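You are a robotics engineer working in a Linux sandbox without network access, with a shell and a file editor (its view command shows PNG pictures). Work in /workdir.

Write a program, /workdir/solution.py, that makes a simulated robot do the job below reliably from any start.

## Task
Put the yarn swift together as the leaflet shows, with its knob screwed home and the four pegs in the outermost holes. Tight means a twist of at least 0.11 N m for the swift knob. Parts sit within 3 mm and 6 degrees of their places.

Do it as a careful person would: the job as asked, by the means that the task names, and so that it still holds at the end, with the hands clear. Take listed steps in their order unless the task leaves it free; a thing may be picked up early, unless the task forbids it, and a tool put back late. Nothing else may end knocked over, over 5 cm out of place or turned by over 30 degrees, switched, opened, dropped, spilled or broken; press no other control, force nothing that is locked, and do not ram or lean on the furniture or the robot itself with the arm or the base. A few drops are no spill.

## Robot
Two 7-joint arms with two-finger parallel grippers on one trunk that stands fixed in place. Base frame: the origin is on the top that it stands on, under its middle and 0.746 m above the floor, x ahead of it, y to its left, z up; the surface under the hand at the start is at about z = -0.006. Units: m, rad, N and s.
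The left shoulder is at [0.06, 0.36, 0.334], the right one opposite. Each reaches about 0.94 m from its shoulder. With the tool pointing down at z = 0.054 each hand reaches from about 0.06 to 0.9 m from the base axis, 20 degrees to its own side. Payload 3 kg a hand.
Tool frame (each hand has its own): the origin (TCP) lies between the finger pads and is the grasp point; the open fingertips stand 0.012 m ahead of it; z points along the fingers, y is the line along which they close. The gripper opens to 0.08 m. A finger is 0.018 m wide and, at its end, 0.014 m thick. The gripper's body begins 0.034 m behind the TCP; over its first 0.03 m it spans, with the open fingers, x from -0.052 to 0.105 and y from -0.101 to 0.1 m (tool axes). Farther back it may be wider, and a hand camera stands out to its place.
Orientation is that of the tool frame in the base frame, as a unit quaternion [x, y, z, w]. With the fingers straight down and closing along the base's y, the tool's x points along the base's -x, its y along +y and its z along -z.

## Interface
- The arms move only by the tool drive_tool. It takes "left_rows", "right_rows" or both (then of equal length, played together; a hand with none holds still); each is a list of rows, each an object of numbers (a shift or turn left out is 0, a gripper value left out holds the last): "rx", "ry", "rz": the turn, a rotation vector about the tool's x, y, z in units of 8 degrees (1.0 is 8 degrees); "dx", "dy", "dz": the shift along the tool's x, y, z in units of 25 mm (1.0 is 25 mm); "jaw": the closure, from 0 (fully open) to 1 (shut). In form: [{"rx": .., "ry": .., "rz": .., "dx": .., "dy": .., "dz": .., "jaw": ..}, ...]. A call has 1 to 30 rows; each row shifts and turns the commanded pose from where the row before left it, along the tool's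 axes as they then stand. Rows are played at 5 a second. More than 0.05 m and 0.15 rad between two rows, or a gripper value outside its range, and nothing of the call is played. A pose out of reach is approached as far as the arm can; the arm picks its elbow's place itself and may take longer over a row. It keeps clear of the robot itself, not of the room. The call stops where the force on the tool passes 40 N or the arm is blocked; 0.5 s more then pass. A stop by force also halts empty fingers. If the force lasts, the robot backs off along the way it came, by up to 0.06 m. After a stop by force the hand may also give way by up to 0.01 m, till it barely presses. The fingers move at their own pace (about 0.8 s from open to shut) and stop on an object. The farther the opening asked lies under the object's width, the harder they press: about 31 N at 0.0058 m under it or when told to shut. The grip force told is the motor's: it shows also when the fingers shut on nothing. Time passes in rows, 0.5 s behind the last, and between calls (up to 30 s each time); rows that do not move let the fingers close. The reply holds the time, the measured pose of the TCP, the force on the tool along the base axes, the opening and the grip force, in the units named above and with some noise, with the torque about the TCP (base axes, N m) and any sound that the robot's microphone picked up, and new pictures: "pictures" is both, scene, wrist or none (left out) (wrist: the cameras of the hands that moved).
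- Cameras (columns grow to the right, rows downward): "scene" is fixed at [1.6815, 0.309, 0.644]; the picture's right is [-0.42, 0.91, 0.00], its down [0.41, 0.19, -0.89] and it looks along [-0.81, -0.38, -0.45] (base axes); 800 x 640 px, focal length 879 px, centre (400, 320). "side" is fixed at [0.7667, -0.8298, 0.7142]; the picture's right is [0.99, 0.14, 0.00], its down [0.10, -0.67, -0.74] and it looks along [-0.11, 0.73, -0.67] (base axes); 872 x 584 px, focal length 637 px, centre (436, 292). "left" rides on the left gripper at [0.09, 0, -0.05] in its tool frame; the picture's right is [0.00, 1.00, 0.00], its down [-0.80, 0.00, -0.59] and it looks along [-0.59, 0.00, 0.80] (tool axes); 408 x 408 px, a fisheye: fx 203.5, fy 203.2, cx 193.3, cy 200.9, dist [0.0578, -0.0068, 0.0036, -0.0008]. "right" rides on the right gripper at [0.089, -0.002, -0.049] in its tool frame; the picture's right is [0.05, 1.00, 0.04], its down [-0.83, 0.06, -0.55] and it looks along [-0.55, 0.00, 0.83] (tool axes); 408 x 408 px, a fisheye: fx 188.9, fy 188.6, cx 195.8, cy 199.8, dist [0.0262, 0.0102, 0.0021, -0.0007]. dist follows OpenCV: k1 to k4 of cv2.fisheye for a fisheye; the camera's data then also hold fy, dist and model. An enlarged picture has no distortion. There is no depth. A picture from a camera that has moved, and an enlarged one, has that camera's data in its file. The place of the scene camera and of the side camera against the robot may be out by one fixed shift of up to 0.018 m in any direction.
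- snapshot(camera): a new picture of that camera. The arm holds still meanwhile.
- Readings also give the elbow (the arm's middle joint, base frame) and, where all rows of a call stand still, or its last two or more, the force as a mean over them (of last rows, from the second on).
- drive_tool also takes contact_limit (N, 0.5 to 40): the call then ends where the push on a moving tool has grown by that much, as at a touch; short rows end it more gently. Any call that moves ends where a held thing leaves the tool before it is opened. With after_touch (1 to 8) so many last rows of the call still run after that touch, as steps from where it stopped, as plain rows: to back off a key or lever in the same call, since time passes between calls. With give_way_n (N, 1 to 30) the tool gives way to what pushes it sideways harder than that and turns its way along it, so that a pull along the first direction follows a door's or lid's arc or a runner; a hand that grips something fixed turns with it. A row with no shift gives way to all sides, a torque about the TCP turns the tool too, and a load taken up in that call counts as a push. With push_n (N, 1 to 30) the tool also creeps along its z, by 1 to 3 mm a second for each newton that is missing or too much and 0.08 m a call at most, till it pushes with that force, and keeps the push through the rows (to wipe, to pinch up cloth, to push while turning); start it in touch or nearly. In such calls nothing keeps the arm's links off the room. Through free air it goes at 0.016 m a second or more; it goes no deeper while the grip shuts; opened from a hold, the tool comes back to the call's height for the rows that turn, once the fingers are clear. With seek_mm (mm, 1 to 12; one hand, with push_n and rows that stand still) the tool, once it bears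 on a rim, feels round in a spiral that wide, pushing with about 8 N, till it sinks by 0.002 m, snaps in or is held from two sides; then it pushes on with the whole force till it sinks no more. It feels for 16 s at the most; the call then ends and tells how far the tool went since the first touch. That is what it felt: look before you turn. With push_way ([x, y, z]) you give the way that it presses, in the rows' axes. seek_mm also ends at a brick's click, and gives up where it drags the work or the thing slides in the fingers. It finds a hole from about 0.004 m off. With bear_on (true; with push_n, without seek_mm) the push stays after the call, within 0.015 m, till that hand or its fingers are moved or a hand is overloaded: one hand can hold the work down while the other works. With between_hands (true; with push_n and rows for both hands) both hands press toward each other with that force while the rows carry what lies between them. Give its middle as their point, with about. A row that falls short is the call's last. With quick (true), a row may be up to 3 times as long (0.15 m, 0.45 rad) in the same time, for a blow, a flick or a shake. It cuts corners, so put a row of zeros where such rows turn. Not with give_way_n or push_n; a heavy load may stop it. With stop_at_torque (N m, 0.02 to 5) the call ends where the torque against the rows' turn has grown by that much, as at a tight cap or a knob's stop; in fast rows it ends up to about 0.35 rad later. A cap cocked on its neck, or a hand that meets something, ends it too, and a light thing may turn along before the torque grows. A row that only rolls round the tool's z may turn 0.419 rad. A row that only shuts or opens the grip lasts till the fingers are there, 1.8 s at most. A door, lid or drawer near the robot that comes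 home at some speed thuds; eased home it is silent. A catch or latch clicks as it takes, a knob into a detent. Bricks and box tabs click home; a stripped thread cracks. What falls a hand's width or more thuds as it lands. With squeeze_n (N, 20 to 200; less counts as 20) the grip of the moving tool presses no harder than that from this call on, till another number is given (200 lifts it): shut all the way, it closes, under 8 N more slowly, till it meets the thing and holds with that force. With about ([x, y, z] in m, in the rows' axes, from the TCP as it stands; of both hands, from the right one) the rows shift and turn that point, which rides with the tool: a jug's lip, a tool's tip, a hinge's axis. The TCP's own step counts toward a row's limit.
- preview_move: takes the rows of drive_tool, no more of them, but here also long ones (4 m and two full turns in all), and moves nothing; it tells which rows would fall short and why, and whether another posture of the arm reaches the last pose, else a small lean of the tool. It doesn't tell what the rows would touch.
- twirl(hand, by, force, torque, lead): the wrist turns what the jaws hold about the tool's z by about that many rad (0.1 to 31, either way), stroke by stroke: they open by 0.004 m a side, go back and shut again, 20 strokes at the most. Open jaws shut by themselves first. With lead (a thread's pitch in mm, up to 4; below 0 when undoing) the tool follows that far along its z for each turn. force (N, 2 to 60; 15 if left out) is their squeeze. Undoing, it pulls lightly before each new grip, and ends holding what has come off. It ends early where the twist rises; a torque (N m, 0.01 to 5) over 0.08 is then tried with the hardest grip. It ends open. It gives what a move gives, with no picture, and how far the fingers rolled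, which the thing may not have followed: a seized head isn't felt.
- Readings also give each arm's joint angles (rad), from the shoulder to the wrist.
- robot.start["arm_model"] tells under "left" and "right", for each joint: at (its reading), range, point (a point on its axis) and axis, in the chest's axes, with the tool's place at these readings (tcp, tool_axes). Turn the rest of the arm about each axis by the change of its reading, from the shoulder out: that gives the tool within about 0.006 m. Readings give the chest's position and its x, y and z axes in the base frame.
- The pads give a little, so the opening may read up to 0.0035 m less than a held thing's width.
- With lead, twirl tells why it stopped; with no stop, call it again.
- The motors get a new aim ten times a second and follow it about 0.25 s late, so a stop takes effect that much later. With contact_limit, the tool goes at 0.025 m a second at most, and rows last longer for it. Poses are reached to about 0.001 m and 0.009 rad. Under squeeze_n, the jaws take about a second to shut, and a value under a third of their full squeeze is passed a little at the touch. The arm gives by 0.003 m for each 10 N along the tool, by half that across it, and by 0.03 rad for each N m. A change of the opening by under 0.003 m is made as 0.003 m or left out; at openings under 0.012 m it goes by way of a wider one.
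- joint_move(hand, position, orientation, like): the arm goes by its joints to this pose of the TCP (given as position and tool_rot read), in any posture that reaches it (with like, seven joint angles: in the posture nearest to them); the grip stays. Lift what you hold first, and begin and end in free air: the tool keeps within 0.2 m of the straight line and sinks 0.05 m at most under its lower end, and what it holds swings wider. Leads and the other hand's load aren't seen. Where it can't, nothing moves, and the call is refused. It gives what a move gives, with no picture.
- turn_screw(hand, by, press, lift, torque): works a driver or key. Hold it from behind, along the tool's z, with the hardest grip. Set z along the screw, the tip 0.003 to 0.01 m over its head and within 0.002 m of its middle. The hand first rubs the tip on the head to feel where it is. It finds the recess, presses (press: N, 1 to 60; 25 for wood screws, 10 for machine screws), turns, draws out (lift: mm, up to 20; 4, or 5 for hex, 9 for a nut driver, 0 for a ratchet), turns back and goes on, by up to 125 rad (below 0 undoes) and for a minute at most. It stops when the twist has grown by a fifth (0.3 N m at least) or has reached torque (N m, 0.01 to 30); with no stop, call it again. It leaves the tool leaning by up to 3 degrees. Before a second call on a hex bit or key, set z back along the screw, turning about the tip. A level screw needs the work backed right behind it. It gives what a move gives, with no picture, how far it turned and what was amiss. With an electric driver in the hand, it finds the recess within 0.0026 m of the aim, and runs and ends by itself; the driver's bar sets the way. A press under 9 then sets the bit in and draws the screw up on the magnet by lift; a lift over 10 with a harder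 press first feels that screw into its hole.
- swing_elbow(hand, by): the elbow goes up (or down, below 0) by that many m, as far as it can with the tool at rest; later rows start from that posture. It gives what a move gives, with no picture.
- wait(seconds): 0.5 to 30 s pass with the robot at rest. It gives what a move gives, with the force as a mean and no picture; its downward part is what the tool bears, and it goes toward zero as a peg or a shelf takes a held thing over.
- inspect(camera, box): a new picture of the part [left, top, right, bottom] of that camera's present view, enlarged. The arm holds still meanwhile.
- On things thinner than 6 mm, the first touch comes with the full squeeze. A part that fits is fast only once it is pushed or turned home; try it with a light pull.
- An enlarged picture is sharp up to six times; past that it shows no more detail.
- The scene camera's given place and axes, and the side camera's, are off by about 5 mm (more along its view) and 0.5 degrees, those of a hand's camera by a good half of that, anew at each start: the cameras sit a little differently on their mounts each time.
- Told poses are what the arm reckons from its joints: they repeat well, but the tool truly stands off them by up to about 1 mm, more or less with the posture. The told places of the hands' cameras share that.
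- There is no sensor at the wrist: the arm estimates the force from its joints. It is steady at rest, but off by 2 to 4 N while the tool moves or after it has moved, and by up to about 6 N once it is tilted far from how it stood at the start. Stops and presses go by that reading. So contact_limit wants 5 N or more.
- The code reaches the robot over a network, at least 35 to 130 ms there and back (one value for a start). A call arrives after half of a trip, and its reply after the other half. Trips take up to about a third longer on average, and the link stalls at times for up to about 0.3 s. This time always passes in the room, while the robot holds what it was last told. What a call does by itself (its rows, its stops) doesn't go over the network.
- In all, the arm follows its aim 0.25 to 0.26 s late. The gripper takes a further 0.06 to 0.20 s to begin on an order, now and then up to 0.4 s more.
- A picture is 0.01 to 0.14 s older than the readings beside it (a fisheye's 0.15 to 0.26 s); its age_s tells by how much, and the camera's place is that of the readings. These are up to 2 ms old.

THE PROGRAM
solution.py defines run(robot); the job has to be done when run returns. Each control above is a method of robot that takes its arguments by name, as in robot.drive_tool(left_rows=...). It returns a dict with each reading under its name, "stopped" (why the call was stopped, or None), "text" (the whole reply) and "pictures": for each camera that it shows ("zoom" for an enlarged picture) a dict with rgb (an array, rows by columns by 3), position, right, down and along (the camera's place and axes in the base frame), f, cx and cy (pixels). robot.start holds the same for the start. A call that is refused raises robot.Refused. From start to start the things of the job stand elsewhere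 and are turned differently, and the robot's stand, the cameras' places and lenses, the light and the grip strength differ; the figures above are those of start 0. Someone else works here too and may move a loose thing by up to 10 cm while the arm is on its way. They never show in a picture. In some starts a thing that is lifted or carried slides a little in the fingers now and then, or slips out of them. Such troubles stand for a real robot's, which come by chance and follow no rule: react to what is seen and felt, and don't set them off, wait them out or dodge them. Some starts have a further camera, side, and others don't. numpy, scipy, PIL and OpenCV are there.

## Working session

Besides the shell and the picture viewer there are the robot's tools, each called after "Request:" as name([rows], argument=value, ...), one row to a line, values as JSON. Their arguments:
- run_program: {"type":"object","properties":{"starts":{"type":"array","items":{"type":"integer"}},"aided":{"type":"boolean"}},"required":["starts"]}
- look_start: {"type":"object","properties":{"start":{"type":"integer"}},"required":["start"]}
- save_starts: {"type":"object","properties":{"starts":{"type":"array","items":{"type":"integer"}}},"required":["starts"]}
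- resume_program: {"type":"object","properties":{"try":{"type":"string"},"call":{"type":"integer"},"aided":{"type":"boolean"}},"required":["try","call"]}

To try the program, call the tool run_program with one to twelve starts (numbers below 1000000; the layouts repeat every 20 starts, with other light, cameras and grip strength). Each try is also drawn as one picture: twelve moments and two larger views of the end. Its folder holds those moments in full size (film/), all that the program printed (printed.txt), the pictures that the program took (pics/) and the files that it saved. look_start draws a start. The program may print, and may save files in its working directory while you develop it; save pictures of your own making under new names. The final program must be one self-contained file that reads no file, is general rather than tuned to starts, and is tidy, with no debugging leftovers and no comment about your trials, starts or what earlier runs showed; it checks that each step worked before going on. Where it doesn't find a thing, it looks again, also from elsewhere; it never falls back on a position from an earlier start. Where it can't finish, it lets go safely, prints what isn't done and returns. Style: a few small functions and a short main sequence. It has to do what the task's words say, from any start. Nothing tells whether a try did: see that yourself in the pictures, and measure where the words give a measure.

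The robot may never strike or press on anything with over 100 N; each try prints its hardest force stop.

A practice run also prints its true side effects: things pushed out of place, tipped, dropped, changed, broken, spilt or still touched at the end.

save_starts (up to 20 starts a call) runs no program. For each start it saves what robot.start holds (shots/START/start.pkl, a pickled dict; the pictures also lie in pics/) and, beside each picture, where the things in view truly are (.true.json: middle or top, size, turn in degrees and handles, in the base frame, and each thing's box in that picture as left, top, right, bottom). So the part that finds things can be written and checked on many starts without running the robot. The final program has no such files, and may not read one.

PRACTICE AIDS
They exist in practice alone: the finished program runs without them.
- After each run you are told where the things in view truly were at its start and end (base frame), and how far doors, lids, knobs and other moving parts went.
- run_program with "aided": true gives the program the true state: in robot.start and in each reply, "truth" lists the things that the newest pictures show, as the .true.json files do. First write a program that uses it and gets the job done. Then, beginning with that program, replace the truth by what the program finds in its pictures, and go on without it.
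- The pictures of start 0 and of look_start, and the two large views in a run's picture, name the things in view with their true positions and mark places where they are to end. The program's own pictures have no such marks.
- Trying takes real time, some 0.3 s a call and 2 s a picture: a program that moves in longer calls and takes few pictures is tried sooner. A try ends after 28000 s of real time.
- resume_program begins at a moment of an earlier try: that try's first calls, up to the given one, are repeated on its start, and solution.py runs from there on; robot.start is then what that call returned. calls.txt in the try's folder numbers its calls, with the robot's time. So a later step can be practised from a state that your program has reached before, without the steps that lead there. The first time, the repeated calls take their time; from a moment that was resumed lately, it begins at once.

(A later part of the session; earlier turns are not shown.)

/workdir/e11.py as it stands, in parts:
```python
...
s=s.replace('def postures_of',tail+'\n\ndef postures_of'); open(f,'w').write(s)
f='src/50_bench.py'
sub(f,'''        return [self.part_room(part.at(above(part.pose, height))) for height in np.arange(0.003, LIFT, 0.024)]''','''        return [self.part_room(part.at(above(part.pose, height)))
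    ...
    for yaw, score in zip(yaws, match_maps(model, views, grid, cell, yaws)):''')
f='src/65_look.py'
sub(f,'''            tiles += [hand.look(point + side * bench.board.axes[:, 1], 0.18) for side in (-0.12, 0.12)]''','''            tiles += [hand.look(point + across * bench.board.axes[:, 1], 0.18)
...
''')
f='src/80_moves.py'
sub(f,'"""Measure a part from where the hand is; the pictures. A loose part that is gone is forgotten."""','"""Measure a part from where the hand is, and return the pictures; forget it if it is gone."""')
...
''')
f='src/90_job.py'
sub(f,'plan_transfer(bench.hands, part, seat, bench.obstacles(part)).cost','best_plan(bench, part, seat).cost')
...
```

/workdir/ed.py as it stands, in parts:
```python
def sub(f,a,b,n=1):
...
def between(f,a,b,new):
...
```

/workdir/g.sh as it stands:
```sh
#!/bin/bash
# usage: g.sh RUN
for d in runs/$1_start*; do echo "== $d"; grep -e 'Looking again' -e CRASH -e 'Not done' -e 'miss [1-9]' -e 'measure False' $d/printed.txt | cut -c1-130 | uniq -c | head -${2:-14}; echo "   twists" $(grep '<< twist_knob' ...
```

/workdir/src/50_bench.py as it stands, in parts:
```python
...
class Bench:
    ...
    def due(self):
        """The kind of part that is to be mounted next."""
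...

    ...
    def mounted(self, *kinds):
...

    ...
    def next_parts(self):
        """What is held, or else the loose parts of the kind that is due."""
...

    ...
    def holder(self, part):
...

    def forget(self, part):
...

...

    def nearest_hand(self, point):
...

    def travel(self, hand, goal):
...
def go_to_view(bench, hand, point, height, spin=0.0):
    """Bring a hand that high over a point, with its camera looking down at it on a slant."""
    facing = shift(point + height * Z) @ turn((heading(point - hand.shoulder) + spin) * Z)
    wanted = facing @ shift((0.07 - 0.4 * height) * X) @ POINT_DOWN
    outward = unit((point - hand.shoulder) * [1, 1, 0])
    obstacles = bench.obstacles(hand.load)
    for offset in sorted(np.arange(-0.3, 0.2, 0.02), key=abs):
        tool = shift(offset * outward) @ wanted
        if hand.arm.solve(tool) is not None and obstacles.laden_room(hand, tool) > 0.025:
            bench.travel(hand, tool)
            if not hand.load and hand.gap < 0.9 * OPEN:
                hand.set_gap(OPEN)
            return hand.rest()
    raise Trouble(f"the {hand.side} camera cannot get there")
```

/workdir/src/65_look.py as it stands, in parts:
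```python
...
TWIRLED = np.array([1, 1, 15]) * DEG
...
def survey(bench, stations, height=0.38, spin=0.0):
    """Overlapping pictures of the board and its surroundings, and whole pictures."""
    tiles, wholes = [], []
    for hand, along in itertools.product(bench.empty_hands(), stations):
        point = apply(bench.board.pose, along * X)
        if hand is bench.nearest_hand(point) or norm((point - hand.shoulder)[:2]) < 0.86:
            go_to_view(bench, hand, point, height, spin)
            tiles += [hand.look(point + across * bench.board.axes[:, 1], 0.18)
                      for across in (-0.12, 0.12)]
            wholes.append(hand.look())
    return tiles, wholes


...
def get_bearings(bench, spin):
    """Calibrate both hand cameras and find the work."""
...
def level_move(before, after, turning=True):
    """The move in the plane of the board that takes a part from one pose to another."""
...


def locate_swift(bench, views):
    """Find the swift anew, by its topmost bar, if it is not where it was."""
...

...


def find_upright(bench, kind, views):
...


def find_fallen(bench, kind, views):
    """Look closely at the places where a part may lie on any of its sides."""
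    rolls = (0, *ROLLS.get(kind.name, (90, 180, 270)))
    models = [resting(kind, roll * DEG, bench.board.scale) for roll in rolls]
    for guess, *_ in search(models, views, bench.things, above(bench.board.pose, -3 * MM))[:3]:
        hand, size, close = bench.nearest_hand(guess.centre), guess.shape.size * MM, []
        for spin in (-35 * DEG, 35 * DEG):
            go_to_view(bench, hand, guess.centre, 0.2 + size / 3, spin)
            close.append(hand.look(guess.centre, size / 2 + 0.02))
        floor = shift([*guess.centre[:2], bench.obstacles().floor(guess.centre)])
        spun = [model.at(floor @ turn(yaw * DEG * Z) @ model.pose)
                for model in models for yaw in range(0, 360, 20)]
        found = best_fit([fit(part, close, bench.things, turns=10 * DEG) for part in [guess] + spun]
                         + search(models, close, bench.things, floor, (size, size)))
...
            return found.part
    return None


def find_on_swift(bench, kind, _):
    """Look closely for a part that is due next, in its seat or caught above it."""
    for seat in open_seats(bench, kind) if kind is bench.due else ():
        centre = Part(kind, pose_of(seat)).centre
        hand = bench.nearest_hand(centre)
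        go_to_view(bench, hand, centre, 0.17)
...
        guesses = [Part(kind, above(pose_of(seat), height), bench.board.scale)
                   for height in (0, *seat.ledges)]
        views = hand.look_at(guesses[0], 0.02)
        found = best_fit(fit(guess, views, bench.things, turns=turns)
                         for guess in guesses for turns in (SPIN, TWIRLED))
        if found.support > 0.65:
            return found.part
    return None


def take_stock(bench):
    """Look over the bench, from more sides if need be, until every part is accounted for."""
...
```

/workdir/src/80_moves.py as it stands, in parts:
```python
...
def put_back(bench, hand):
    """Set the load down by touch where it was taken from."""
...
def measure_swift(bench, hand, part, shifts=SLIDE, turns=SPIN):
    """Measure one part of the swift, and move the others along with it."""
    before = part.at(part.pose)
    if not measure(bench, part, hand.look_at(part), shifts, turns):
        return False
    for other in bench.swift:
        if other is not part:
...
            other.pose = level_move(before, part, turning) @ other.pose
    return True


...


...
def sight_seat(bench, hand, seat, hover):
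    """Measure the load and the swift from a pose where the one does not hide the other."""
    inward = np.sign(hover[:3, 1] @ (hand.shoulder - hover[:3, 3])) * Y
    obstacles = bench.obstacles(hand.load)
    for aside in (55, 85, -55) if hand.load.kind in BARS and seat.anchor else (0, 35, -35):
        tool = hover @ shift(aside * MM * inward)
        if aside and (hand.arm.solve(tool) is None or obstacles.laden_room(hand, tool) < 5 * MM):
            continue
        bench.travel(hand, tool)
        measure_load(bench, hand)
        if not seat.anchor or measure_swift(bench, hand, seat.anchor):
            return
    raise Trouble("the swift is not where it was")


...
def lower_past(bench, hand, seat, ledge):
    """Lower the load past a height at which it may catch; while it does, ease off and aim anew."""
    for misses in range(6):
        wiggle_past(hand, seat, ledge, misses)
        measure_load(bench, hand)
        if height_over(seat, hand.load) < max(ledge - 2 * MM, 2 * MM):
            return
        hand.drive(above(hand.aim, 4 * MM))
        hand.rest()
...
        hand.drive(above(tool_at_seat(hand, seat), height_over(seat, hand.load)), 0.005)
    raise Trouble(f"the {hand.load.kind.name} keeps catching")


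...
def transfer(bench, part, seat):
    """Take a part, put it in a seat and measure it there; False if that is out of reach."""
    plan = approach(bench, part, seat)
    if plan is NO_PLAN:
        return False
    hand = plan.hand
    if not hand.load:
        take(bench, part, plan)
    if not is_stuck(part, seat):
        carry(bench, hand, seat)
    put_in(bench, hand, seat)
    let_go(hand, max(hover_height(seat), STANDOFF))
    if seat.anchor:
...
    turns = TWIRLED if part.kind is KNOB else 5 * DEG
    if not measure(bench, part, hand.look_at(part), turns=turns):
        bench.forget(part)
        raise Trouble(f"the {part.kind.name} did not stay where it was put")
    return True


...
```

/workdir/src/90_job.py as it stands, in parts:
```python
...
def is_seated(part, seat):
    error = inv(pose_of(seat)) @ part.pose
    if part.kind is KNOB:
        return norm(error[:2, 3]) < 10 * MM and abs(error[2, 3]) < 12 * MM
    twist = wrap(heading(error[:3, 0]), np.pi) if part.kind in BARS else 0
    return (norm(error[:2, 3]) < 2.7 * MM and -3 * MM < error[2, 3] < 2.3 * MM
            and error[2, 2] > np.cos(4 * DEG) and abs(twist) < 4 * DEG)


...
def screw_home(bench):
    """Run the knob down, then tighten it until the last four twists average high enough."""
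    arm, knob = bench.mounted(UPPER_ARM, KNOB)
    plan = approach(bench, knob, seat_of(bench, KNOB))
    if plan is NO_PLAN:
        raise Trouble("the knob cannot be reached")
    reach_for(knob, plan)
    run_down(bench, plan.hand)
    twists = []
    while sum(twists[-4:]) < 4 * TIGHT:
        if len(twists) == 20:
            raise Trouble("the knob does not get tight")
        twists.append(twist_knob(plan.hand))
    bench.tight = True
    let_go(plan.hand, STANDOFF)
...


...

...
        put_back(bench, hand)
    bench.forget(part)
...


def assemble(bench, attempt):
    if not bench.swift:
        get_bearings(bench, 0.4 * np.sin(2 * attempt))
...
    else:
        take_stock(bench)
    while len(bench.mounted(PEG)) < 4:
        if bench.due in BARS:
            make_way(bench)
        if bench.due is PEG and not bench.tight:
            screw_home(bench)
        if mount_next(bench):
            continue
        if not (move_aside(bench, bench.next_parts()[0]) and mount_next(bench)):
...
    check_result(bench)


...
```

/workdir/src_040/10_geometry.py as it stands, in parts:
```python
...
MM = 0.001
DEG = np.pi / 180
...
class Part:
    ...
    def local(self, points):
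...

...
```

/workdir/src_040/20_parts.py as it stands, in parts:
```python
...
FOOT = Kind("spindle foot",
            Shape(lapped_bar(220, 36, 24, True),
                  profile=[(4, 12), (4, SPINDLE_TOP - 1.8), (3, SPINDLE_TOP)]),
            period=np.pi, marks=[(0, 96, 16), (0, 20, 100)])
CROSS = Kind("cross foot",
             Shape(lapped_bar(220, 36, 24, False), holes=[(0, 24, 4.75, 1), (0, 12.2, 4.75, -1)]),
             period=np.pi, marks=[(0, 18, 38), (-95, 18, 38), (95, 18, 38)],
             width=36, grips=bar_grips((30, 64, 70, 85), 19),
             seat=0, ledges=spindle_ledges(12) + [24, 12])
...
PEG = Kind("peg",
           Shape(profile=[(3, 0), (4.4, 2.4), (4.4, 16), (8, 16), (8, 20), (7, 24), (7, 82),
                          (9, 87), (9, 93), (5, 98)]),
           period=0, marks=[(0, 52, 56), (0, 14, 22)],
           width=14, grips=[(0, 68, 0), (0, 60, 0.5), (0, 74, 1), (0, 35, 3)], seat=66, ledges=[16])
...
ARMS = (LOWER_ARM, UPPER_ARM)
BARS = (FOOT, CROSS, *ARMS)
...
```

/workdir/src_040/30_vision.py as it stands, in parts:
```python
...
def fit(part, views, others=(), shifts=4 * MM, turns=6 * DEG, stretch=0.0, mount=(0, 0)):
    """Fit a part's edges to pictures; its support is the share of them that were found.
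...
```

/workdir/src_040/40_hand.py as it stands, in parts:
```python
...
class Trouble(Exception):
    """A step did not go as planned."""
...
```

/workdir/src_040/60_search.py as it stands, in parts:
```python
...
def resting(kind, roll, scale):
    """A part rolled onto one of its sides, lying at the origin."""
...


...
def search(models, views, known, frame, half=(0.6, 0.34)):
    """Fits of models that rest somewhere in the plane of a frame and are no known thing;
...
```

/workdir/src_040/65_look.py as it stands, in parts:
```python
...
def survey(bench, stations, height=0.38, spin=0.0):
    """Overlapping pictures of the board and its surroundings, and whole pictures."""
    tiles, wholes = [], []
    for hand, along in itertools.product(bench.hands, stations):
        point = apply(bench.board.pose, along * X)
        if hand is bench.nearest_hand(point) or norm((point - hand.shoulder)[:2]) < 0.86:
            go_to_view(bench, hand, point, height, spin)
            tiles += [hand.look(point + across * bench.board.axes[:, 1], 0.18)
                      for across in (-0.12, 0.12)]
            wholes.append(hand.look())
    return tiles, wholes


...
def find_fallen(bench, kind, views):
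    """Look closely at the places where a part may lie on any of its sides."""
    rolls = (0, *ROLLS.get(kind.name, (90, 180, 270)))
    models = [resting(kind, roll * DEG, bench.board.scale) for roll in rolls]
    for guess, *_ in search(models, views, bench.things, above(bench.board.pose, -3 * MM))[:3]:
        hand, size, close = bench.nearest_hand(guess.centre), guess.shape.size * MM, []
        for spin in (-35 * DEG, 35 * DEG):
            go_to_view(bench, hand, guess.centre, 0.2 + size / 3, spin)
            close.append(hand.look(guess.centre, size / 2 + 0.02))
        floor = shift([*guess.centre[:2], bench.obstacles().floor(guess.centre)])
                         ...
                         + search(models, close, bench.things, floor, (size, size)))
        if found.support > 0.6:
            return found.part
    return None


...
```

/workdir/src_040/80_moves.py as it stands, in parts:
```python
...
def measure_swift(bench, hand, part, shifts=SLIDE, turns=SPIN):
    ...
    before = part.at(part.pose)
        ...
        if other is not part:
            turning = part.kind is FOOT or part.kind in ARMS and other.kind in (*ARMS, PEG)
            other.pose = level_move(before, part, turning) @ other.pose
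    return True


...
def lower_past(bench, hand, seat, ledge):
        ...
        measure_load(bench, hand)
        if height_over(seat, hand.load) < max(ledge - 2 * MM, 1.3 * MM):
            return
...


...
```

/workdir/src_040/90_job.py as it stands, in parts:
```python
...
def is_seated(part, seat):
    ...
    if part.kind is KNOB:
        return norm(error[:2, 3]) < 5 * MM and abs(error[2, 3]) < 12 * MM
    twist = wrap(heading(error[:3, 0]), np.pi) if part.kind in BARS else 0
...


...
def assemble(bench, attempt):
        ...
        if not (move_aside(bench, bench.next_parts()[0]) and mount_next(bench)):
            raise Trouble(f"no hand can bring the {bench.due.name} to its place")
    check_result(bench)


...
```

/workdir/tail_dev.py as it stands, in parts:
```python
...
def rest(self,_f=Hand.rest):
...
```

View /workdir/v/a.png

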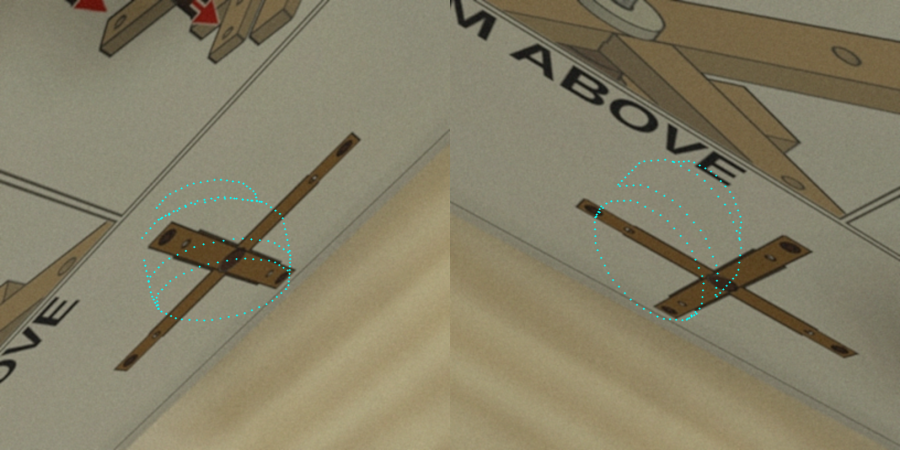

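```bash
cd /workdir && cat > e41.py <<'E'
from ed import *
M,K,J,B='src/80_moves.py','src/65_look.py','src/90_job.py','src/50_bench.py'
# landmark
sub(M,'''            turning = part.kind is FOOT or part.kind in ARMS and other.kind in (*ARMS, PEG)
            other.pose = level_move(before, part, turning) @ other.pose
    return True
''','''            turning = part.kind in (FOOT, CROSS) or part.kind in ARMS and other.kind in (*ARMS, PEG)
            other.pose = level_move(before, part, turning) @ other.pose
    return True


def landmark(bench, seat):
    """What to measure the swift by while a part is in a seat, where it may hide the spindle."""
    return bench.mounted(*BARS)[-1] if seat.anchor.kind is FOOT else seat.anchor
''')
sub(M,'''        hand.rest()
        measure_swift(bench, hand, seat.anchor)
''','''        hand.rest()
        measure_swift(bench, hand, landmark(bench, seat))
''')
sub(M,'''    if seat.anchor:
        measure_swift(bench, hand, seat.anchor)
''','''    if seat.anchor:
        measure_swift(bench, hand, landmark(bench, seat))
''')
sub(M,'max(ledge - 2 * MM, 1.3 * MM)','max(ledge - 2 * MM, 2 * MM)')
sub(K,'measure_swift(bench, hand, seat.anchor)','measure_swift(bench, hand, landmark(bench, seat))')
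sub(J,'norm(error[:2, 3]) < 5 * MM and','norm(error[:2, 3]) < 10 * MM and')
sub(J,'''    measure_swift(bench, plan.hand, arm, turns=TWIRLED)
''','''    if not measure_swift(bench, plan.hand, arm, turns=TWIRLED):
        raise Trouble("the swift has turned with its knob")
''')
# phantoms
between(K,'def find_upright','def find_fallen','''def is_convincing(found, views, least):
    """Whether a fit has that support, and not just because other things hide most of it."""
    return found.support > least and fit(found.part, views, (), MM, DEG).support > 0.25


def find_upright(bench, kind, views):
    fits = search([resting(kind, 0, bench.board.scale)], views, bench.things, bench.board.pose)
    return next((found.part for found in fits if is_convincing(found, views, 0.56)), None)


''')
sub(K,'        if found.support > 0.6:\n','        if is_convincing(found, close, 0.6):\n')
# laden hand does not survey
sub(B,'''    def nearest_hand(self, point):
        return min(self.hands, key=lambda hand: norm(point - hand.shoulder))
''','''    def empty_hands(self):
        return [hand for hand in self.hands if not hand.load]

    def nearest_hand(self, point):
        return min(self.empty_hands(), key=lambda hand: norm(point - hand.shoulder))
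''')
sub(K,'itertools.product(bench.hands, stations)','itertools.product(bench.empty_hands(), stations)')
sub(J,'''def assemble(bench, attempt):
    if not bench.swift:
        get_bearings(bench, 0.4 * np.sin(2 * attempt))
    take_stock(bench)
''','''def give_up_on(bench, part):
    """Put a part back if it is held, so that it is looked for and taken anew."""
    if hand := bench.holder(part):
        put_back(bench, hand)
    bench.forget(part)
    raise Trouble(f"no hand can bring the {part.kind.name} to its place")


def assemble(bench, attempt):
    if not bench.swift:
        get_bearings(bench, 0.4 * np.sin(2 * attempt))
    if any(hand.load for hand in bench.hands):
        along = bench.board.local(bench.swift[0].centre)[0] * MM
        locate_swift(bench, survey(bench, (along - 0.08, along + 0.08))[0])
    else:
        take_stock(bench)
''')
sub(J,'''            raise Trouble(f"no hand can bring the {bench.due.name} to its place")
''','''            give_up_on(bench, bench.next_parts()[0])
''')
E
python e41.py && python build.py tail_log.py tail_dev.py && awk 'length>100' src/*.py | head; grep -n 'def assemble' -A22 src/90_job.py
```

```text
2021 lines
135:def assemble(bench, attempt):
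136-    if not bench.swift:
137-        get_bearings(bench, 0.4 * np.sin(2 * attempt))
138-    if any(hand.load for hand in bench.hands):
139-        along = bench.board.local(bench.swift[0].centre)[0] * MM
140-        locate_swift(bench, survey(bench, (along - 0.08, along + 0.08))[0])
141-    else:
142-        take_stock(bench)
143-    while len(bench.mounted(PEG)) < 4:
144-        if bench.due in BARS:
145-            make_way(bench)
146-        if bench.due is PEG and not bench.tight:
147-            screw_home(bench)
148-        if mount_next(bench):
149-            continue
150-        if not (move_aside(bench, bench.next_parts()[0]) and mount_next(bench)):
151-            give_up_on(bench, bench.next_parts()[0])
152-    check_result(bench)
153-
154-
155-def back_off(bench):
156-    """Draw the hands up from the work, leaving behind anything but a known load."""
157-    for hand in bench.hands:
```

Request:
run_program(starts=[209,207,211,300,302,306,308,310,312,315,316,319])

```text
start 209: the program ran to its end; ended at 1147 s after 741 calls; force stops 0; side effects: none; picture: runs/041_start209/film.png
truly, at the start (base frame, m): cross foot middle [0.329, -0.195, 0.008], turned -152.0 degrees; turned spacer middle [0.42, -0.341, 0.019], turned -160.0 degrees; swift arm middle [0.639, -0.324, 0.008], turned -125.0 degrees; swift arm middle [0.841, -0.007, 0.008], turned -135.0 degrees; nylon ring middle [0.447, -0.38, 0.004], turned 4.0 degrees; skein peg middle [0.68, 0.09, 0.048], turned -137.0 degrees; skein peg middle [0.708, 0.122, 0.048], turned -107.0 degrees; skein peg middle [0.736, 0.154, 0.048], turned -26.0 degrees; skein peg middle [0.747, 0.203, 0.046], turned -84.0 degrees; swift knob middle [0.731, -0.044, 0.011], turned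 -12.0 degrees; spindle foot middle [0.612, -0.101, 0.047], turned 49.0 degrees; green project board middle [0.637, -0.123, 0.004], turned 49.0 degrees; yarn swift leaflet middle [0.334, 0.103, 0.125], turned 48.0 degrees
truly, at the end (base frame, m): cross foot middle [0.611, -0.1, 0.011], turned -45.0 degrees; turned spacer middle [0.611, -0.1, 0.041], turned -155.0 degrees; swift arm middle [0.612, -0.1, 0.069], turned -136.0 degrees; swift arm middle [0.611, -0.1, 0.069], turned -46.0 degrees; nylon ring middle [0.611, -0.101, 0.081], turned 41.0 degrees; skein peg middle [0.709, -0.202, 0.109], turned -129.0 degrees; skein peg middle [0.513, 0.002, 0.109], turned -82.0 degrees; skein peg middle [0.713, -0.001, 0.108], turned -47.0 degrees; skein peg middle [0.51, -0.198, 0.108], turned -99.0 degrees; swift knob middle [0.611, -0.1, 0.097], turned -78.0 degrees; teal t-shirt middle [0.468, 0.533, 0.02], its own corners (two of the hem, then the upper outer ends) [[0.504, 0.478, -0.006], [0.54, 0.562, -0.006], [0.535, 0.603, -0.007], [0.447, 0.443, -0.007]], the middle of its top edge [0.407, 0.615, -0.006], 20% lying open

start 207: the program ran to its end; ended at 1013 s after 601 calls; force stops 0; side effects: none; picture: runs/041_start207/film.png
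truly, at the start (base frame, m): cross foot middle [0.395, -0.12, 0.012], turned 63.0 degrees; turned spacer middle [0.719, -0.246, 0.023], turned 123.0 degrees; swift arm middle [0.578, -0.323, 0.012], turned -129.0 degrees; swift arm middle [0.835, 0.004, 0.012], turned -127.0 degrees; nylon ring middle [0.479, -0.355, 0.007], turned -153.0 degrees; skein peg middle [0.67, 0.125, 0.054], turned 53.0 degrees; skein peg middle [0.697, 0.161, 0.054], turned 53.0 degrees; skein peg middle [0.724, 0.197, 0.054], turned -157.0 degrees; skein peg middle [0.736, 0.255, 0.052], turned 103.0 degrees; swift knob middle [0.696, 0.036, 0.015], turned 138.0 degrees; yarn swift leaflet middle [0.301, 0.062, 0.128], turned 56.0 degrees; spindle foot middle [0.615, -0.084, 0.054], turned 53.0 degrees; green project board middle [0.643, -0.105, 0.008], turned 53.0 degrees
truly, at the end (base frame, m): cross foot middle [0.615, -0.084, 0.015], turned -38.0 degrees; turned spacer middle [0.615, -0.084, 0.047], turned -60.0 degrees; swift arm middle [0.615, -0.083, 0.076], turned -130.0 degrees; swift arm middle [0.615, -0.083, 0.076], turned -40.0 degrees; nylon ring middle [0.615, -0.084, 0.089], turned -139.0 degrees; skein peg middle [0.73, -0.18, 0.119], turned 53.0 degrees; skein peg middle [0.5, 0.013, 0.119], turned -71.0 degrees; skein peg middle [0.712, 0.032, 0.119], turned -174.0 degrees; skein peg middle [0.519, -0.198, 0.119], turned 72.0 degrees; swift knob middle [0.615, -0.084, 0.106], turned -99.0 degrees; teal t-shirt middle [0.422, 0.535, 0.023], its own corners (two of the hem, then the upper outer ends) [[0.461, 0.483, -0.003], [0.49, 0.57, -0.003], [0.482, 0.61, -0.004], [0.408, 0.443, -0.004]], the middle of its top edge [0.354, 0.612, -0.003], 20% lying open

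start 211: the program ran to its end; ended at 1128 s after 679 calls; force stops 0; side effects: none; picture: runs/041_start211/film.png
truly, at the start (base frame, m): cross foot middle [0.449, -0.107, 0.014], turned 5.0 degrees; turned spacer middle [0.77, -0.263, 0.016], turned -143.0 degrees; swift arm middle [0.622, -0.336, 0.013], turned -114.0 degrees; swift arm middle [0.852, 0.024, 0.013], turned -129.0 degrees; nylon ring middle [0.524, -0.266, 0.009], turned -44.0 degrees; skein peg middle [0.669, 0.104, 0.052], turned 57.0 degrees; skein peg middle [0.676, 0.159, 0.05], turned 130.0 degrees; skein peg middle [0.715, 0.174, 0.052], turned 71.0 degrees; skein peg middle [0.722, 0.226, 0.05], turned -139.0 degrees; swift knob middle [0.758, -0.171, 0.016], turned -133.0 degrees; spindle foot middle [0.63, -0.092, 0.052], turned 57.0 degrees; green project board middle [0.658, -0.11, 0.01], turned 57.0 degrees; yarn swift leaflet middle [0.285, 0.013, 0.13], turned 57.0 degrees
truly, at the end (base frame, m): cross foot middle [0.63, -0.092, 0.016], turned 146.0 degrees; turned spacer middle [0.63, -0.092, 0.046], turned -130.0 degrees; swift arm middle [0.63, -0.092, 0.073], turned -125.0 degrees; swift arm middle [0.63, -0.092, 0.073], turned -35.0 degrees; nylon ring middle [0.63, -0.092, 0.085], turned -30.0 degrees; skein peg middle [0.744, -0.172, 0.112], turned 27.0 degrees; skein peg middle [0.71, 0.023, 0.112], turned 127.0 degrees; skein peg middle [0.516, -0.011, 0.112], turned -50.0 degrees; skein peg middle [0.55, -0.205, 0.112], turned -158.0 degrees; swift knob middle [0.63, -0.092, 0.1], turned -127.0 degrees; teal t-shirt middle [0.395, 0.514, 0.025], its own corners (two of the hem, then the upper outer ends) [[0.438, 0.465, -0.001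], [0.462, 0.553, -0.001], [0.451, 0.593, -0.001], [0.387, 0.421, -0.001]], the middle of its top edge [0.323, 0.586, -0.001], 20% lying open

start 300: the program ran to its end; ended at 1192 s after 681 calls; force stops 0; side effects: none; picture: runs/041_start300/film.png
truly, at the start (base frame, m): cross foot middle [0.447, -0.185, 0.013], turned -129.0 degrees; turned spacer middle [0.733, -0.275, 0.021], turned -34.0 degrees; swift arm middle [0.564, -0.368, 0.01], turned -124.0 degrees; swift arm middle [0.863, -0.031, 0.01], turned -132.0 degrees; nylon ring middle [0.545, -0.32, 0.005], turned 88.0 degrees; skein peg middle [0.692, 0.08, 0.051], turned -75.0 degrees; skein peg middle [0.721, 0.113, 0.051], turned -178.0 degrees; skein peg middle [0.734, 0.168, 0.049], turned 22.0 degrees; skein peg middle [0.777, 0.18, 0.051], turned 50.0 degrees; swift knob middle [0.846, -0.138, 0.013], turned 166.0 degrees; yarn swift leaflet middle [0.38, 0.079, 0.126], turned 58.0 degrees; spindle foot middle [0.627, -0.119, 0.051], turned 50.0 degrees; green project board middle [0.653, -0.141, 0.006], turned 50.0 degrees
truly, at the end (base frame, m): cross foot middle [0.627, -0.119, 0.013], turned -41.0 degrees; turned spacer middle [0.627, -0.119, 0.044], turned 142.0 degrees; swift arm middle [0.626, -0.119, 0.072], turned -133.0 degrees; swift arm middle [0.626, -0.119, 0.072], turned -41.0 degrees; nylon ring middle [0.627, -0.119, 0.085], turned -26.0 degrees; skein peg middle [0.527, -0.227, 0.113], turned -93.0 degrees; skein peg middle [0.516, -0.024, 0.113], turned 163.0 degrees; skein peg middle [0.737, -0.215, 0.113], turned -83.0 degrees; skein peg middle [0.725, -0.012, 0.113], turned 1.0 degrees; swift knob middle [0.627, -0.119, 0.101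], turned 52.0 degrees; teal t-shirt middle [0.47, 0.511, 0.021], its own corners (two of the hem, then the upper outer ends) [[0.506, 0.457, -0.005], [0.541, 0.542, -0.005], [0.535, 0.582, -0.005], [0.451, 0.42, -0.005]], the middle of its top edge [0.408, 0.592, -0.005], 20% lying open

start 302: the program ran to its end; ended at 989 s after 616 calls; force stops 0; side effects: none; picture: runs/041_start302/film.png
truly, at the start (base frame, m): cross foot middle [0.375, -0.224, 0.018], turned -155.0 degrees; turned spacer middle [0.704, -0.281, 0.027], turned 148.0 degrees; swift arm middle [0.542, -0.37, 0.017], turned 42.0 degrees; swift arm middle [0.86, -0.04, 0.017], turned 55.0 degrees; nylon ring middle [0.42, -0.385, 0.012], turned 129.0 degrees; skein peg middle [0.66, 0.085, 0.056], turned -150.0 degrees; skein peg middle [0.705, 0.101, 0.058], turned -151.0 degrees; skein peg middle [0.732, 0.136, 0.058], turned 30.0 degrees; skein peg middle [0.759, 0.171, 0.058], turned 7.0 degrees; swift knob middle [0.745, -0.03, 0.019], turned -53.0 degrees; teal t-shirt middle [0.434, 0.484, 0.028], its own corners (two of the hem, then the upper outer ends) [[0.473, 0.432, 0.002], [0.503, 0.519, 0.002], [0.495, 0.558, 0.001], [0.42, 0.392, 0.001]], the middle of its top edge [0.367, 0.561, 0.002], 20% lying open
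truly, at the end (base frame, m): cross foot middle [0.621, -0.135, 0.02], turned -40.0 degrees; turned spacer middle [0.621, -0.135, 0.051], turned -50.0 degrees; swift arm middle [0.621, -0.136, 0.079], turned 49.0 degrees; swift arm middle [0.621, -0.136, 0.079], turned 139.0 degrees; nylon ring middle [0.621, -0.136, 0.092], turned -99.0 degrees; skein peg middle [0.732, -0.231, 0.121], turned -140.0 degrees; skein peg middle [0.717, -0.024, 0.121], turned -153.0 degrees; skein peg middle [0.51, -0.04, 0.121], turned 70.0 degrees; skein peg middle [0.526, -0.246, 0.121], turned 34.0 degrees; swift knob middle [0.621, -0.135, 0.108], turned 177.0 degrees; teal t-shirt middle [0.434, 0.484, 0.028], its own corners (two of the hem, then the upper outer ends) [[0.473, 0.432, 0.002], [0.503, 0.519, 0.002], [0.495, 0.558, 0.001], [0.42, 0.392, 0.001]], the middle of its top edge [0.367, 0.561, 0.002], 20% lying open

start 306: the program ran to its end; ended at 1019 s after 669 calls; force stops 0; side effects: none; picture: runs/041_start306/film.png
truly, at the start (base frame, m): cross foot middle [0.428, -0.229, 0.011], turned -146.0 degrees; turned spacer middle [0.448, -0.483, 0.019], turned -96.0 degrees; swift arm middle [0.685, -0.37, 0.008], turned -127.0 degrees; swift arm middle [0.868, -0.079, 0.008], turned -123.0 degrees; nylon ring middle [0.423, -0.427, 0.003], turned 166.0 degrees; skein peg middle [0.698, 0.036, 0.049], turned -38.0 degrees; skein peg middle [0.726, 0.069, 0.049], turned 70.0 degrees; skein peg middle [0.754, 0.103, 0.049], turned -129.0 degrees; skein peg middle [0.782, 0.136, 0.049], turned 28.0 degrees; swift knob middle [0.773, -0.048, 0.01], turned -50.0 degrees; teal t-shirt middle [0.475, 0.466, 0.019], its own corners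 (two of the hem, then the upper outer ends) [[0.511, 0.412, -0.007], [0.545, 0.497, -0.007], [0.539, 0.538, -0.007], [0.455, 0.375, -0.007]], the middle of its top edge [0.412, 0.547, -0.007], 20% lying open; spindle foot middle [0.632, -0.163, 0.049], turned 50.0 degrees; green project board middle [0.658, -0.185, 0.004], turned 50.0 degrees; yarn swift leaflet middle [0.307, -0.01, 0.124], turned 61.0 degrees
truly, at the end (base frame, m): cross foot middle [0.632, -0.164, 0.011], turned -41.0 degrees; turned spacer middle [0.631, -0.165, 0.042], turned -97.0 degrees; swift arm middle [0.631, -0.165, 0.07], turned -132.0 degrees; swift arm middle [0.631, -0.164, 0.07], turned -42.0 degrees; nylon ring middle [0.631, -0.165, 0.083], turned 166.0 degrees; skein peg middle [0.534, -0.274, 0.111], turned -39.0 degrees; skein peg middle [0.74, -0.262, 0.111], turned 128.0 degrees; skein peg middle [0.728, -0.055, 0.112], turned -131.0 degrees; skein peg middle [0.522, -0.067, 0.112], turned 70.0 degrees; swift knob middle [0.632, -0.164, 0.099], turned 85.0 degrees; teal t-shirt middle [0.475, 0.466, 0.019], its own corners (two of the hem, then the upper outer ends) [[0.511, 0.412, -0.007], [0.545, 0.497, -0.007], [0.539, 0.538, -0.007], [0.455, 0.375, -0.007]], the middle of its top edge [0.412, 0.547, -0.007], 20% lying open

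start 308: the program ran to its end; ended at 1036 s after 630 calls; force stops 0; side effects: none; picture: runs/041_start308/film.png
truly, at the start (base frame, m): cross foot middle [0.332, -0.103, 0.012], turned 23.0 degrees; turned spacer middle [0.307, -0.31, 0.02], turned -101.0 degrees; swift arm middle [0.644, -0.207, 0.009], turned -127.0 degrees; swift arm middle [0.776, 0.043, 0.009], turned -136.0 degrees; nylon ring middle [0.508, -0.275, 0.004], turned 47.0 degrees; skein peg middle [0.604, 0.155, 0.051], turned -77.0 degrees; skein peg middle [0.616, 0.209, 0.049], turned 148.0 degrees; skein peg middle [0.662, 0.223, 0.051], turned -139.0 degrees; skein peg middle [0.666, 0.265, 0.049], turned 152.0 degrees; swift knob middle [0.726, 0.082, 0.012], turned 147.0 degrees; spindle foot middle [0.537, -0.046, 0.05], turned 50.0 degrees; yarn swift leaflet middle [0.301, 0.182, 0.125], turned 44.0 degrees; green project board middle [0.563, -0.068, 0.005], turned 50.0 degrees
truly, at the end (base frame, m): cross foot middle [0.536, -0.045, 0.012], turned -40.0 degrees; turned spacer middle [0.536, -0.045, 0.044], turned 24.0 degrees; swift arm middle [0.536, -0.045, 0.072], turned -132.0 degrees; swift arm middle [0.535, -0.045, 0.072], turned -42.0 degrees; nylon ring middle [0.535, -0.046, 0.085], turned 155.0 degrees; skein peg middle [0.436, -0.154, 0.114], turned -75.0 degrees; skein peg middle [0.635, 0.064, 0.114], turned 133.0 degrees; skein peg middle [0.426, 0.054, 0.114], turned 112.0 degrees; skein peg middle [0.645, -0.145, 0.114], turned 165.0 degrees; swift knob middle [0.536, -0.045, 0.102], turned -14.0 degrees; teal t-shirt middle [0.383, 0.584, 0.02], its own corners (two of the hem, then the upper outer ends) [[0.419, 0.53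, -0.006], [0.454, 0.615, -0.006], [0.448, 0.655, -0.007], [0.363, 0.493, -0.007]], the middle of its top edge [0.321, 0.665, -0.006], 20% lying open
truly, parts that move: pink mailer front wall turns from 90 (shut) to 0 (open) degrees: -0 at the start, -0 to -0 on the way, -0 at the end

start 310: the program ran to its end; ended at 1054 s after 626 calls; force stops 0; side effects: none; picture: runs/041_start310/film.png
truly, at the start (base frame, m): cross foot middle [0.357, -0.241, 0.011], turned -158.0 degrees; turned spacer middle [0.502, -0.378, 0.02], turned 91.0 degrees; swift arm middle [0.659, -0.325, 0.01], turned 46.0 degrees; swift arm middle [0.839, -0.064, 0.01], turned -135.0 degrees; nylon ring middle [0.429, -0.454, 0.005], turned 31.0 degrees; skein peg middle [0.694, 0.05, 0.05], turned 47.0 degrees; skein peg middle [0.723, 0.082, 0.05], turned 48.0 degrees; skein peg middle [0.751, 0.114, 0.05], turned 61.0 degrees; skein peg middle [0.78, 0.146, 0.05], turned 55.0 degrees; swift knob middle [0.748, 0.002, 0.012], turned -117.0 degrees; teal t-shirt middle [0.486, 0.493, 0.021], its own corners (two of the hem, then the upper outer ends) [[0.52, 0.438, -0.005], [0.557, 0.522, -0.005], [0.553, 0.562, -0.005], [0.464, 0.403, -0.005]], the middle of its top edge [0.425, 0.575, -0.005], 20% lying open
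truly, at the end (base frame, m): cross foot middle [0.626, -0.142, 0.013], turned -42.0 degrees; turned spacer middle [0.626, -0.142, 0.043], turned -75.0 degrees; swift arm middle [0.626, -0.142, 0.07], turned 47.0 degrees; swift arm middle [0.626, -0.142, 0.07], turned -43.0 degrees; nylon ring middle [0.626, -0.142, 0.083], turned 103.0 degrees; skein peg middle [0.528, -0.246, 0.111], turned 60.0 degrees; skein peg middle [0.73, -0.24, 0.111], turned 122.0 degrees; skein peg middle [0.723, -0.038, 0.111], turned 62.0 degrees; skein peg middle [0.522, -0.044, 0.111], turned 100.0 degrees; swift knob middle [0.626, -0.142, 0.099], turned -13.0 degrees; teal t-shirt middle [0.486, 0.493, 0.021], its own corners (two of the hem, then the upper outer ends) [[0.52, 0.438, -0.005], [0.557, 0.522, -0.005], [0.553, 0.562, -0.005], [0.464, 0.403, -0.005]], the middle of its top edge [0.425, 0.575, -0.005], 20% lying open

start 312: the program ran to its end; ended at 986 s after 581 calls; force stops 0; side effects: none; picture: runs/041_start312/film.png
truly, at the start (base frame, m): cross foot middle [0.412, -0.13, 0.014], turned -176.0 degrees; turned spacer middle [0.407, -0.374, 0.023], turned 135.0 degrees; swift arm middle [0.562, -0.369, 0.013], turned -129.0 degrees; swift arm middle [0.858, -0.03, 0.013], turned -124.0 degrees; nylon ring middle [0.622, -0.407, 0.005], turned 77.0 degrees; skein peg middle [0.68, 0.071, 0.053], turned -142.0 degrees; skein peg middle [0.708, 0.103, 0.053], turned 49.0 degrees; skein peg middle [0.736, 0.135, 0.053], turned -114.0 degrees; skein peg middle [0.742, 0.176, 0.051], turned -174.0 degrees; swift knob middle [0.755, -0.037, 0.015], turned 55.0 degrees; spindle foot middle [0.612, -0.122, 0.052], turned 49.0 degrees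; green project board middle [0.637, -0.144, 0.009], turned 49.0 degrees; yarn swift leaflet middle [0.285, 0.03, 0.129], turned 49.0 degrees
truly, at the end (base frame, m): cross foot middle [0.61, -0.123, 0.016], turned -45.0 degrees; turned spacer middle [0.61, -0.124, 0.046], turned -105.0 degrees; swift arm middle [0.611, -0.123, 0.074], turned -136.0 degrees; swift arm middle [0.61, -0.123, 0.074], turned -46.0 degrees; nylon ring middle [0.61, -0.123, 0.086], turned -123.0 degrees; skein peg middle [0.71, -0.225, 0.114], turned -129.0 degrees; skein peg middle [0.511, -0.021, 0.114], turned -90.0 degrees; skein peg middle [0.713, -0.024, 0.114], turned -135.0 degrees; skein peg middle [0.509, -0.223, 0.115], turned -163.0 degrees; swift knob middle [0.61, -0.123, 0.102], turned -114.0 degrees; teal t-shirt middle [0.466, 0.511, 0.025], its own corners (two of the hem, then the upper outer ends) [[0.501, 0.456, -0.002], [0.537, 0.541, -0.002], [0.532, 0.581, -0.002], [0.445, 0.42, -0.002]], the middle of its top edge [0.405, 0.593, -0.001], 20% lying open

start 315: the program ran to its end; ended at 1047 s after 631 calls; force stops 0; side effects: none; picture: runs/041_start315/film.png
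truly, at the start (base frame, m): cross foot middle [0.466, -0.126, 0.018], turned -139.0 degrees; turned spacer middle [0.693, -0.286, 0.026], turned -14.0 degrees; swift arm middle [0.619, -0.29, 0.015], turned -126.0 degrees; swift arm middle [0.827, 0.032, 0.015], turned 48.0 degrees; nylon ring middle [0.469, -0.28, 0.01], turned 1.0 degrees; skein peg middle [0.662, 0.143, 0.056], turned 140.0 degrees; skein peg middle [0.685, 0.18, 0.056], turned 107.0 degrees; skein peg middle [0.681, 0.224, 0.054], turned -108.0 degrees; skein peg middle [0.707, 0.26, 0.054], turned 131.0 degrees; swift knob middle [0.806, -0.087, 0.017], turned 12.0 degrees; spindle foot middle [0.626, -0.063, 0.055], turned 58.0 degrees; green project board middle [0.654, -0.081, 0.011], turned 58.0 degrees; yarn swift leaflet middle [0.303, 0.052, 0.131], turned 61.0 degrees
truly, at the end (base frame, m): cross foot middle [0.626, -0.065, 0.018], turned 148.0 degrees; turned spacer middle [0.626, -0.065, 0.049], turned -14.0 degrees; swift arm middle [0.626, -0.064, 0.077], turned -123.0 degrees; swift arm middle [0.626, -0.064, 0.077], turned 147.0 degrees; nylon ring middle [0.626, -0.065, 0.09], turned -74.0 degrees; skein peg middle [0.749, -0.143, 0.118], turned 139.0 degrees; skein peg middle [0.503, 0.014, 0.118], turned 92.0 degrees; skein peg middle [0.705, 0.059, 0.118], turned -108.0 degrees; skein peg middle [0.548, -0.187, 0.118], turned 175.0 degrees; swift knob middle [0.626, -0.064, 0.106], turned -93.0 degrees; teal t-shirt middle [0.38, 0.538, 0.026], its own corners (two of the hem, then the upper outer ends) [[0.424, 0.489, 0.0], [0.446, 0.578, 0.0], [0.434, 0.617, 0.0], [0.374, 0.445, 0.0]], the middle of its top edge [0.307, 0.608, 0.0], 20% lying open

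start 316: the program ran to its end; ended at 1054 s after 611 calls; force stops 0; side effects: none; picture: runs/041_start316/film.png
truly, at the start (base frame, m): cross foot middle [0.458, -0.211, 0.013], turned 97.0 degrees; turned spacer middle [0.421, -0.449, 0.021], turned -137.0 degrees; swift arm middle [0.66, -0.297, 0.01], turned -148.0 degrees; swift arm middle [0.845, -0.06, 0.01], turned 49.0 degrees; nylon ring middle [0.429, -0.366, 0.006], turned -58.0 degrees; skein peg middle [0.68, 0.06, 0.05], turned 140.0 degrees; skein peg middle [0.684, 0.104, 0.048], turned -96.0 degrees; skein peg middle [0.731, 0.13, 0.05], turned 50.0 degrees; skein peg middle [0.756, 0.164, 0.05], turned 54.0 degrees; swift knob middle [0.816, -0.16, 0.013], turned 131.0 degrees; yarn swift leaflet middle [0.306, 0.004, 0.127], turned 56.0 degrees; spindle foot middle [0.629, -0.138, 0.05], turned 54.0 degrees; green project board middle [0.656, -0.158, 0.007], turned 54.0 degrees; teal t-shirt middle [0.428, 0.48, 0.022], its own corners (two of the hem, then the upper outer ends) [[0.469, 0.428, -0.004], [0.497, 0.515, -0.004], [0.488, 0.555, -0.005], [0.416, 0.388, -0.005]], the middle of its top edge [0.36, 0.556, -0.004], 20% lying open
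truly, at the end (base frame, m): cross foot middle [0.629, -0.137, 0.013], turned 141.0 degrees; turned spacer middle [0.629, -0.137, 0.044], turned -66.0 degrees; swift arm middle [0.63, -0.137, 0.071], turned -130.0 degrees; swift arm middle [0.629, -0.137, 0.071], turned 140.0 degrees; nylon ring middle [0.629, -0.137, 0.084], turned -90.0 degrees; skein peg middle [0.538, -0.246, 0.112], turned 123.0 degrees; skein peg middle [0.739, -0.229, 0.112], turned -103.0 degrees; skein peg middle [0.722, -0.027, 0.112], turned 15.0 degrees; skein peg middle [0.52, -0.045, 0.112], turned 95.0 degrees; swift knob middle [0.629, -0.137, 0.1], turned 74.0 degrees; teal t-shirt middle [0.428, 0.48, 0.022], its own corners (two of the hem, then the upper outer ends) [[0.469, 0.428, -0.004], [0.497, 0.515, -0.004], [0.488, 0.555, -0.005], [0.416, 0.388, -0.005]], the middle of its top edge [0.36, 0.556, -0.004], 20% lying open

start 319: the program ran to its end; ended at 1135 s after 748 calls; force stops 0; side effects: none; picture: runs/041_start319/film.png
truly, at the start (base frame, m): cross foot middle [0.406, -0.18, 0.016], turned 11.0 degrees; turned spacer middle [0.716, -0.324, 0.025], turned -13.0 degrees; swift arm middle [0.323, -0.458, 0.015], turned -100.0 degrees; swift arm middle [0.798, -0.141, 0.015], turned -126.0 degrees; nylon ring middle [0.577, -0.488, 0.007], turned -58.0 degrees; skein peg middle [0.642, -0.029, 0.054], turned -43.0 degrees; skein peg middle [0.672, 0.001, 0.054], turned 155.0 degrees; skein peg middle [0.677, 0.043, 0.052], turned -33.0 degrees; skein peg middle [0.73, 0.062, 0.054], turned -38.0 degrees; swift knob middle [0.69, -0.116, 0.017], turned -30.0 degrees; spindle foot middle [0.566, -0.217, 0.054], turned 46.0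 degrees; green project board middle [0.59, -0.239, 0.011], turned 46.0 degrees; yarn swift leaflet middle [0.247, -0.048, 0.132], turned 46.0 degrees
truly, at the end (base frame, m): cross foot middle [0.569, -0.217, 0.018], turned 133.0 degrees; turned spacer middle [0.569, -0.217, 0.048], turned -50.0 degrees; swift arm middle [0.569, -0.217, 0.075], turned 42.0 degrees; swift arm middle [0.569, -0.217, 0.075], turned 133.0 degrees; nylon ring middle [0.569, -0.217, 0.087], turned 56.0 degrees; skein peg middle [0.664, -0.321, 0.115], turned -46.0 degrees; skein peg middle [0.473, -0.113, 0.115], turned 153.0 degrees; skein peg middle [0.673, -0.122, 0.115], turned -23.0 degrees; skein peg middle [0.465, -0.312, 0.115], turned 6.0 degrees; swift knob middle [0.569, -0.217, 0.103], turned 3.0 degrees; teal t-shirt middle [0.45, 0.423, 0.027], its own corners (two of the hem, then the upper outer ends) [[0.483, 0.366, 0.001], [0.523, 0.449, 0.001], [0.52, 0.49, 0.0], [0.425, 0.333, 0.0]], the middle of its top edge [0.393, 0.507, 0.001], 20% lying open
```

```bash
cd /workdir && cp -r src src_041 && ./g.sh 041 | cut -c1-150 | awk '/ledge/{printf " L%s/%s",$3,$5; next}{print ""; printf "%s",$0}'; echo; grep -c 'The swift is assembled' runs/041_start*/printed.txt | cut -d: -f2 | tr '\n' ' '
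```

```text
== runs/041_start207 L17/1
   twists 0.13 0.14 0.08 0.25 0.35
== runs/041_start209 L24/1 L24/2
      1 Looking again, as a move was stopped: stopped (right hand): the held thing left the tool; the commanded pose is now the measured o
      1 Looking again, as the ring slipped out of the fingers.
   twists 0.14 0.14 0.25 0.18 0.36
== runs/041_start211
      1   #28 measure False 0.49 lower arm [ 625.4 -340.8   11.7] tilt [0.7 4.5] yaw 65.9 d [ 3.08 -5.17  7.72] r [-4.48  0.74  0.37]
      1 Looking again, as the lower arm is not where it was.
   twists 0.11 0.02 0.04 0.0 0.19 0.19 0.19 0.29
== runs/041_start300 L25/1
   twists 0.09 0.13 0.16 0.19 0.41
== runs/041_start302 L16/1 L16/2 L16/3
   twists -0.06 -0.06 0.11 0.18 0.2 0.4
== runs/041_start306
      1   #0 measure False 0.02 knob [771.1 -50.4   1.1] tilt [-2.2  4.4] yaw 56.6 d [-1.73 -1.46  0.75] r [-4.39 -2.18  1.62]
      1 Looking again, as the knob is not where it was. L12/1
   twists 0.1 0.11 0.18 0.13 0.3 0.19 0.13 0.41
== runs/041_start308 L77/1
      1 Looking again, as the fingers met something beside the upper arm.
   twists 0.1 0.15 0.22 0.21 0.17 0.22
== runs/041_start310
   twists 0.12 0.11 0.09 0.18 0.16 0.44
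== runs/041_start312
   twists 0.14 0.16 0.08 0.46
== runs/041_start315 L16/1 L16/2 L9/1
   twists 0.03 0.06 0.17 0.23 0.22 0.24
== runs/041_start316 L35/1 L35/2
   twists 0.12 0.14 0.16 0.19 0.33
== runs/041_start319
      1   #46 measure False 0.00 spindle foot [ 567.4 -216.4    5.2] tilt [-0. -0.] yaw -134.0 d [0. 0. 0.] r [-0.  0. -0.] L0/1 L0/2 L0/3 L0/4 L0/5
      1 Looking again, as the ring keeps catching.
      1 Looking again, as no hand can bring the ring to its place. L7/1 L7/2
   twists 0.11 0.13 0.19 0.21 0.4
1 1 1 1 1 1 1 1 1 1 1 1 
```

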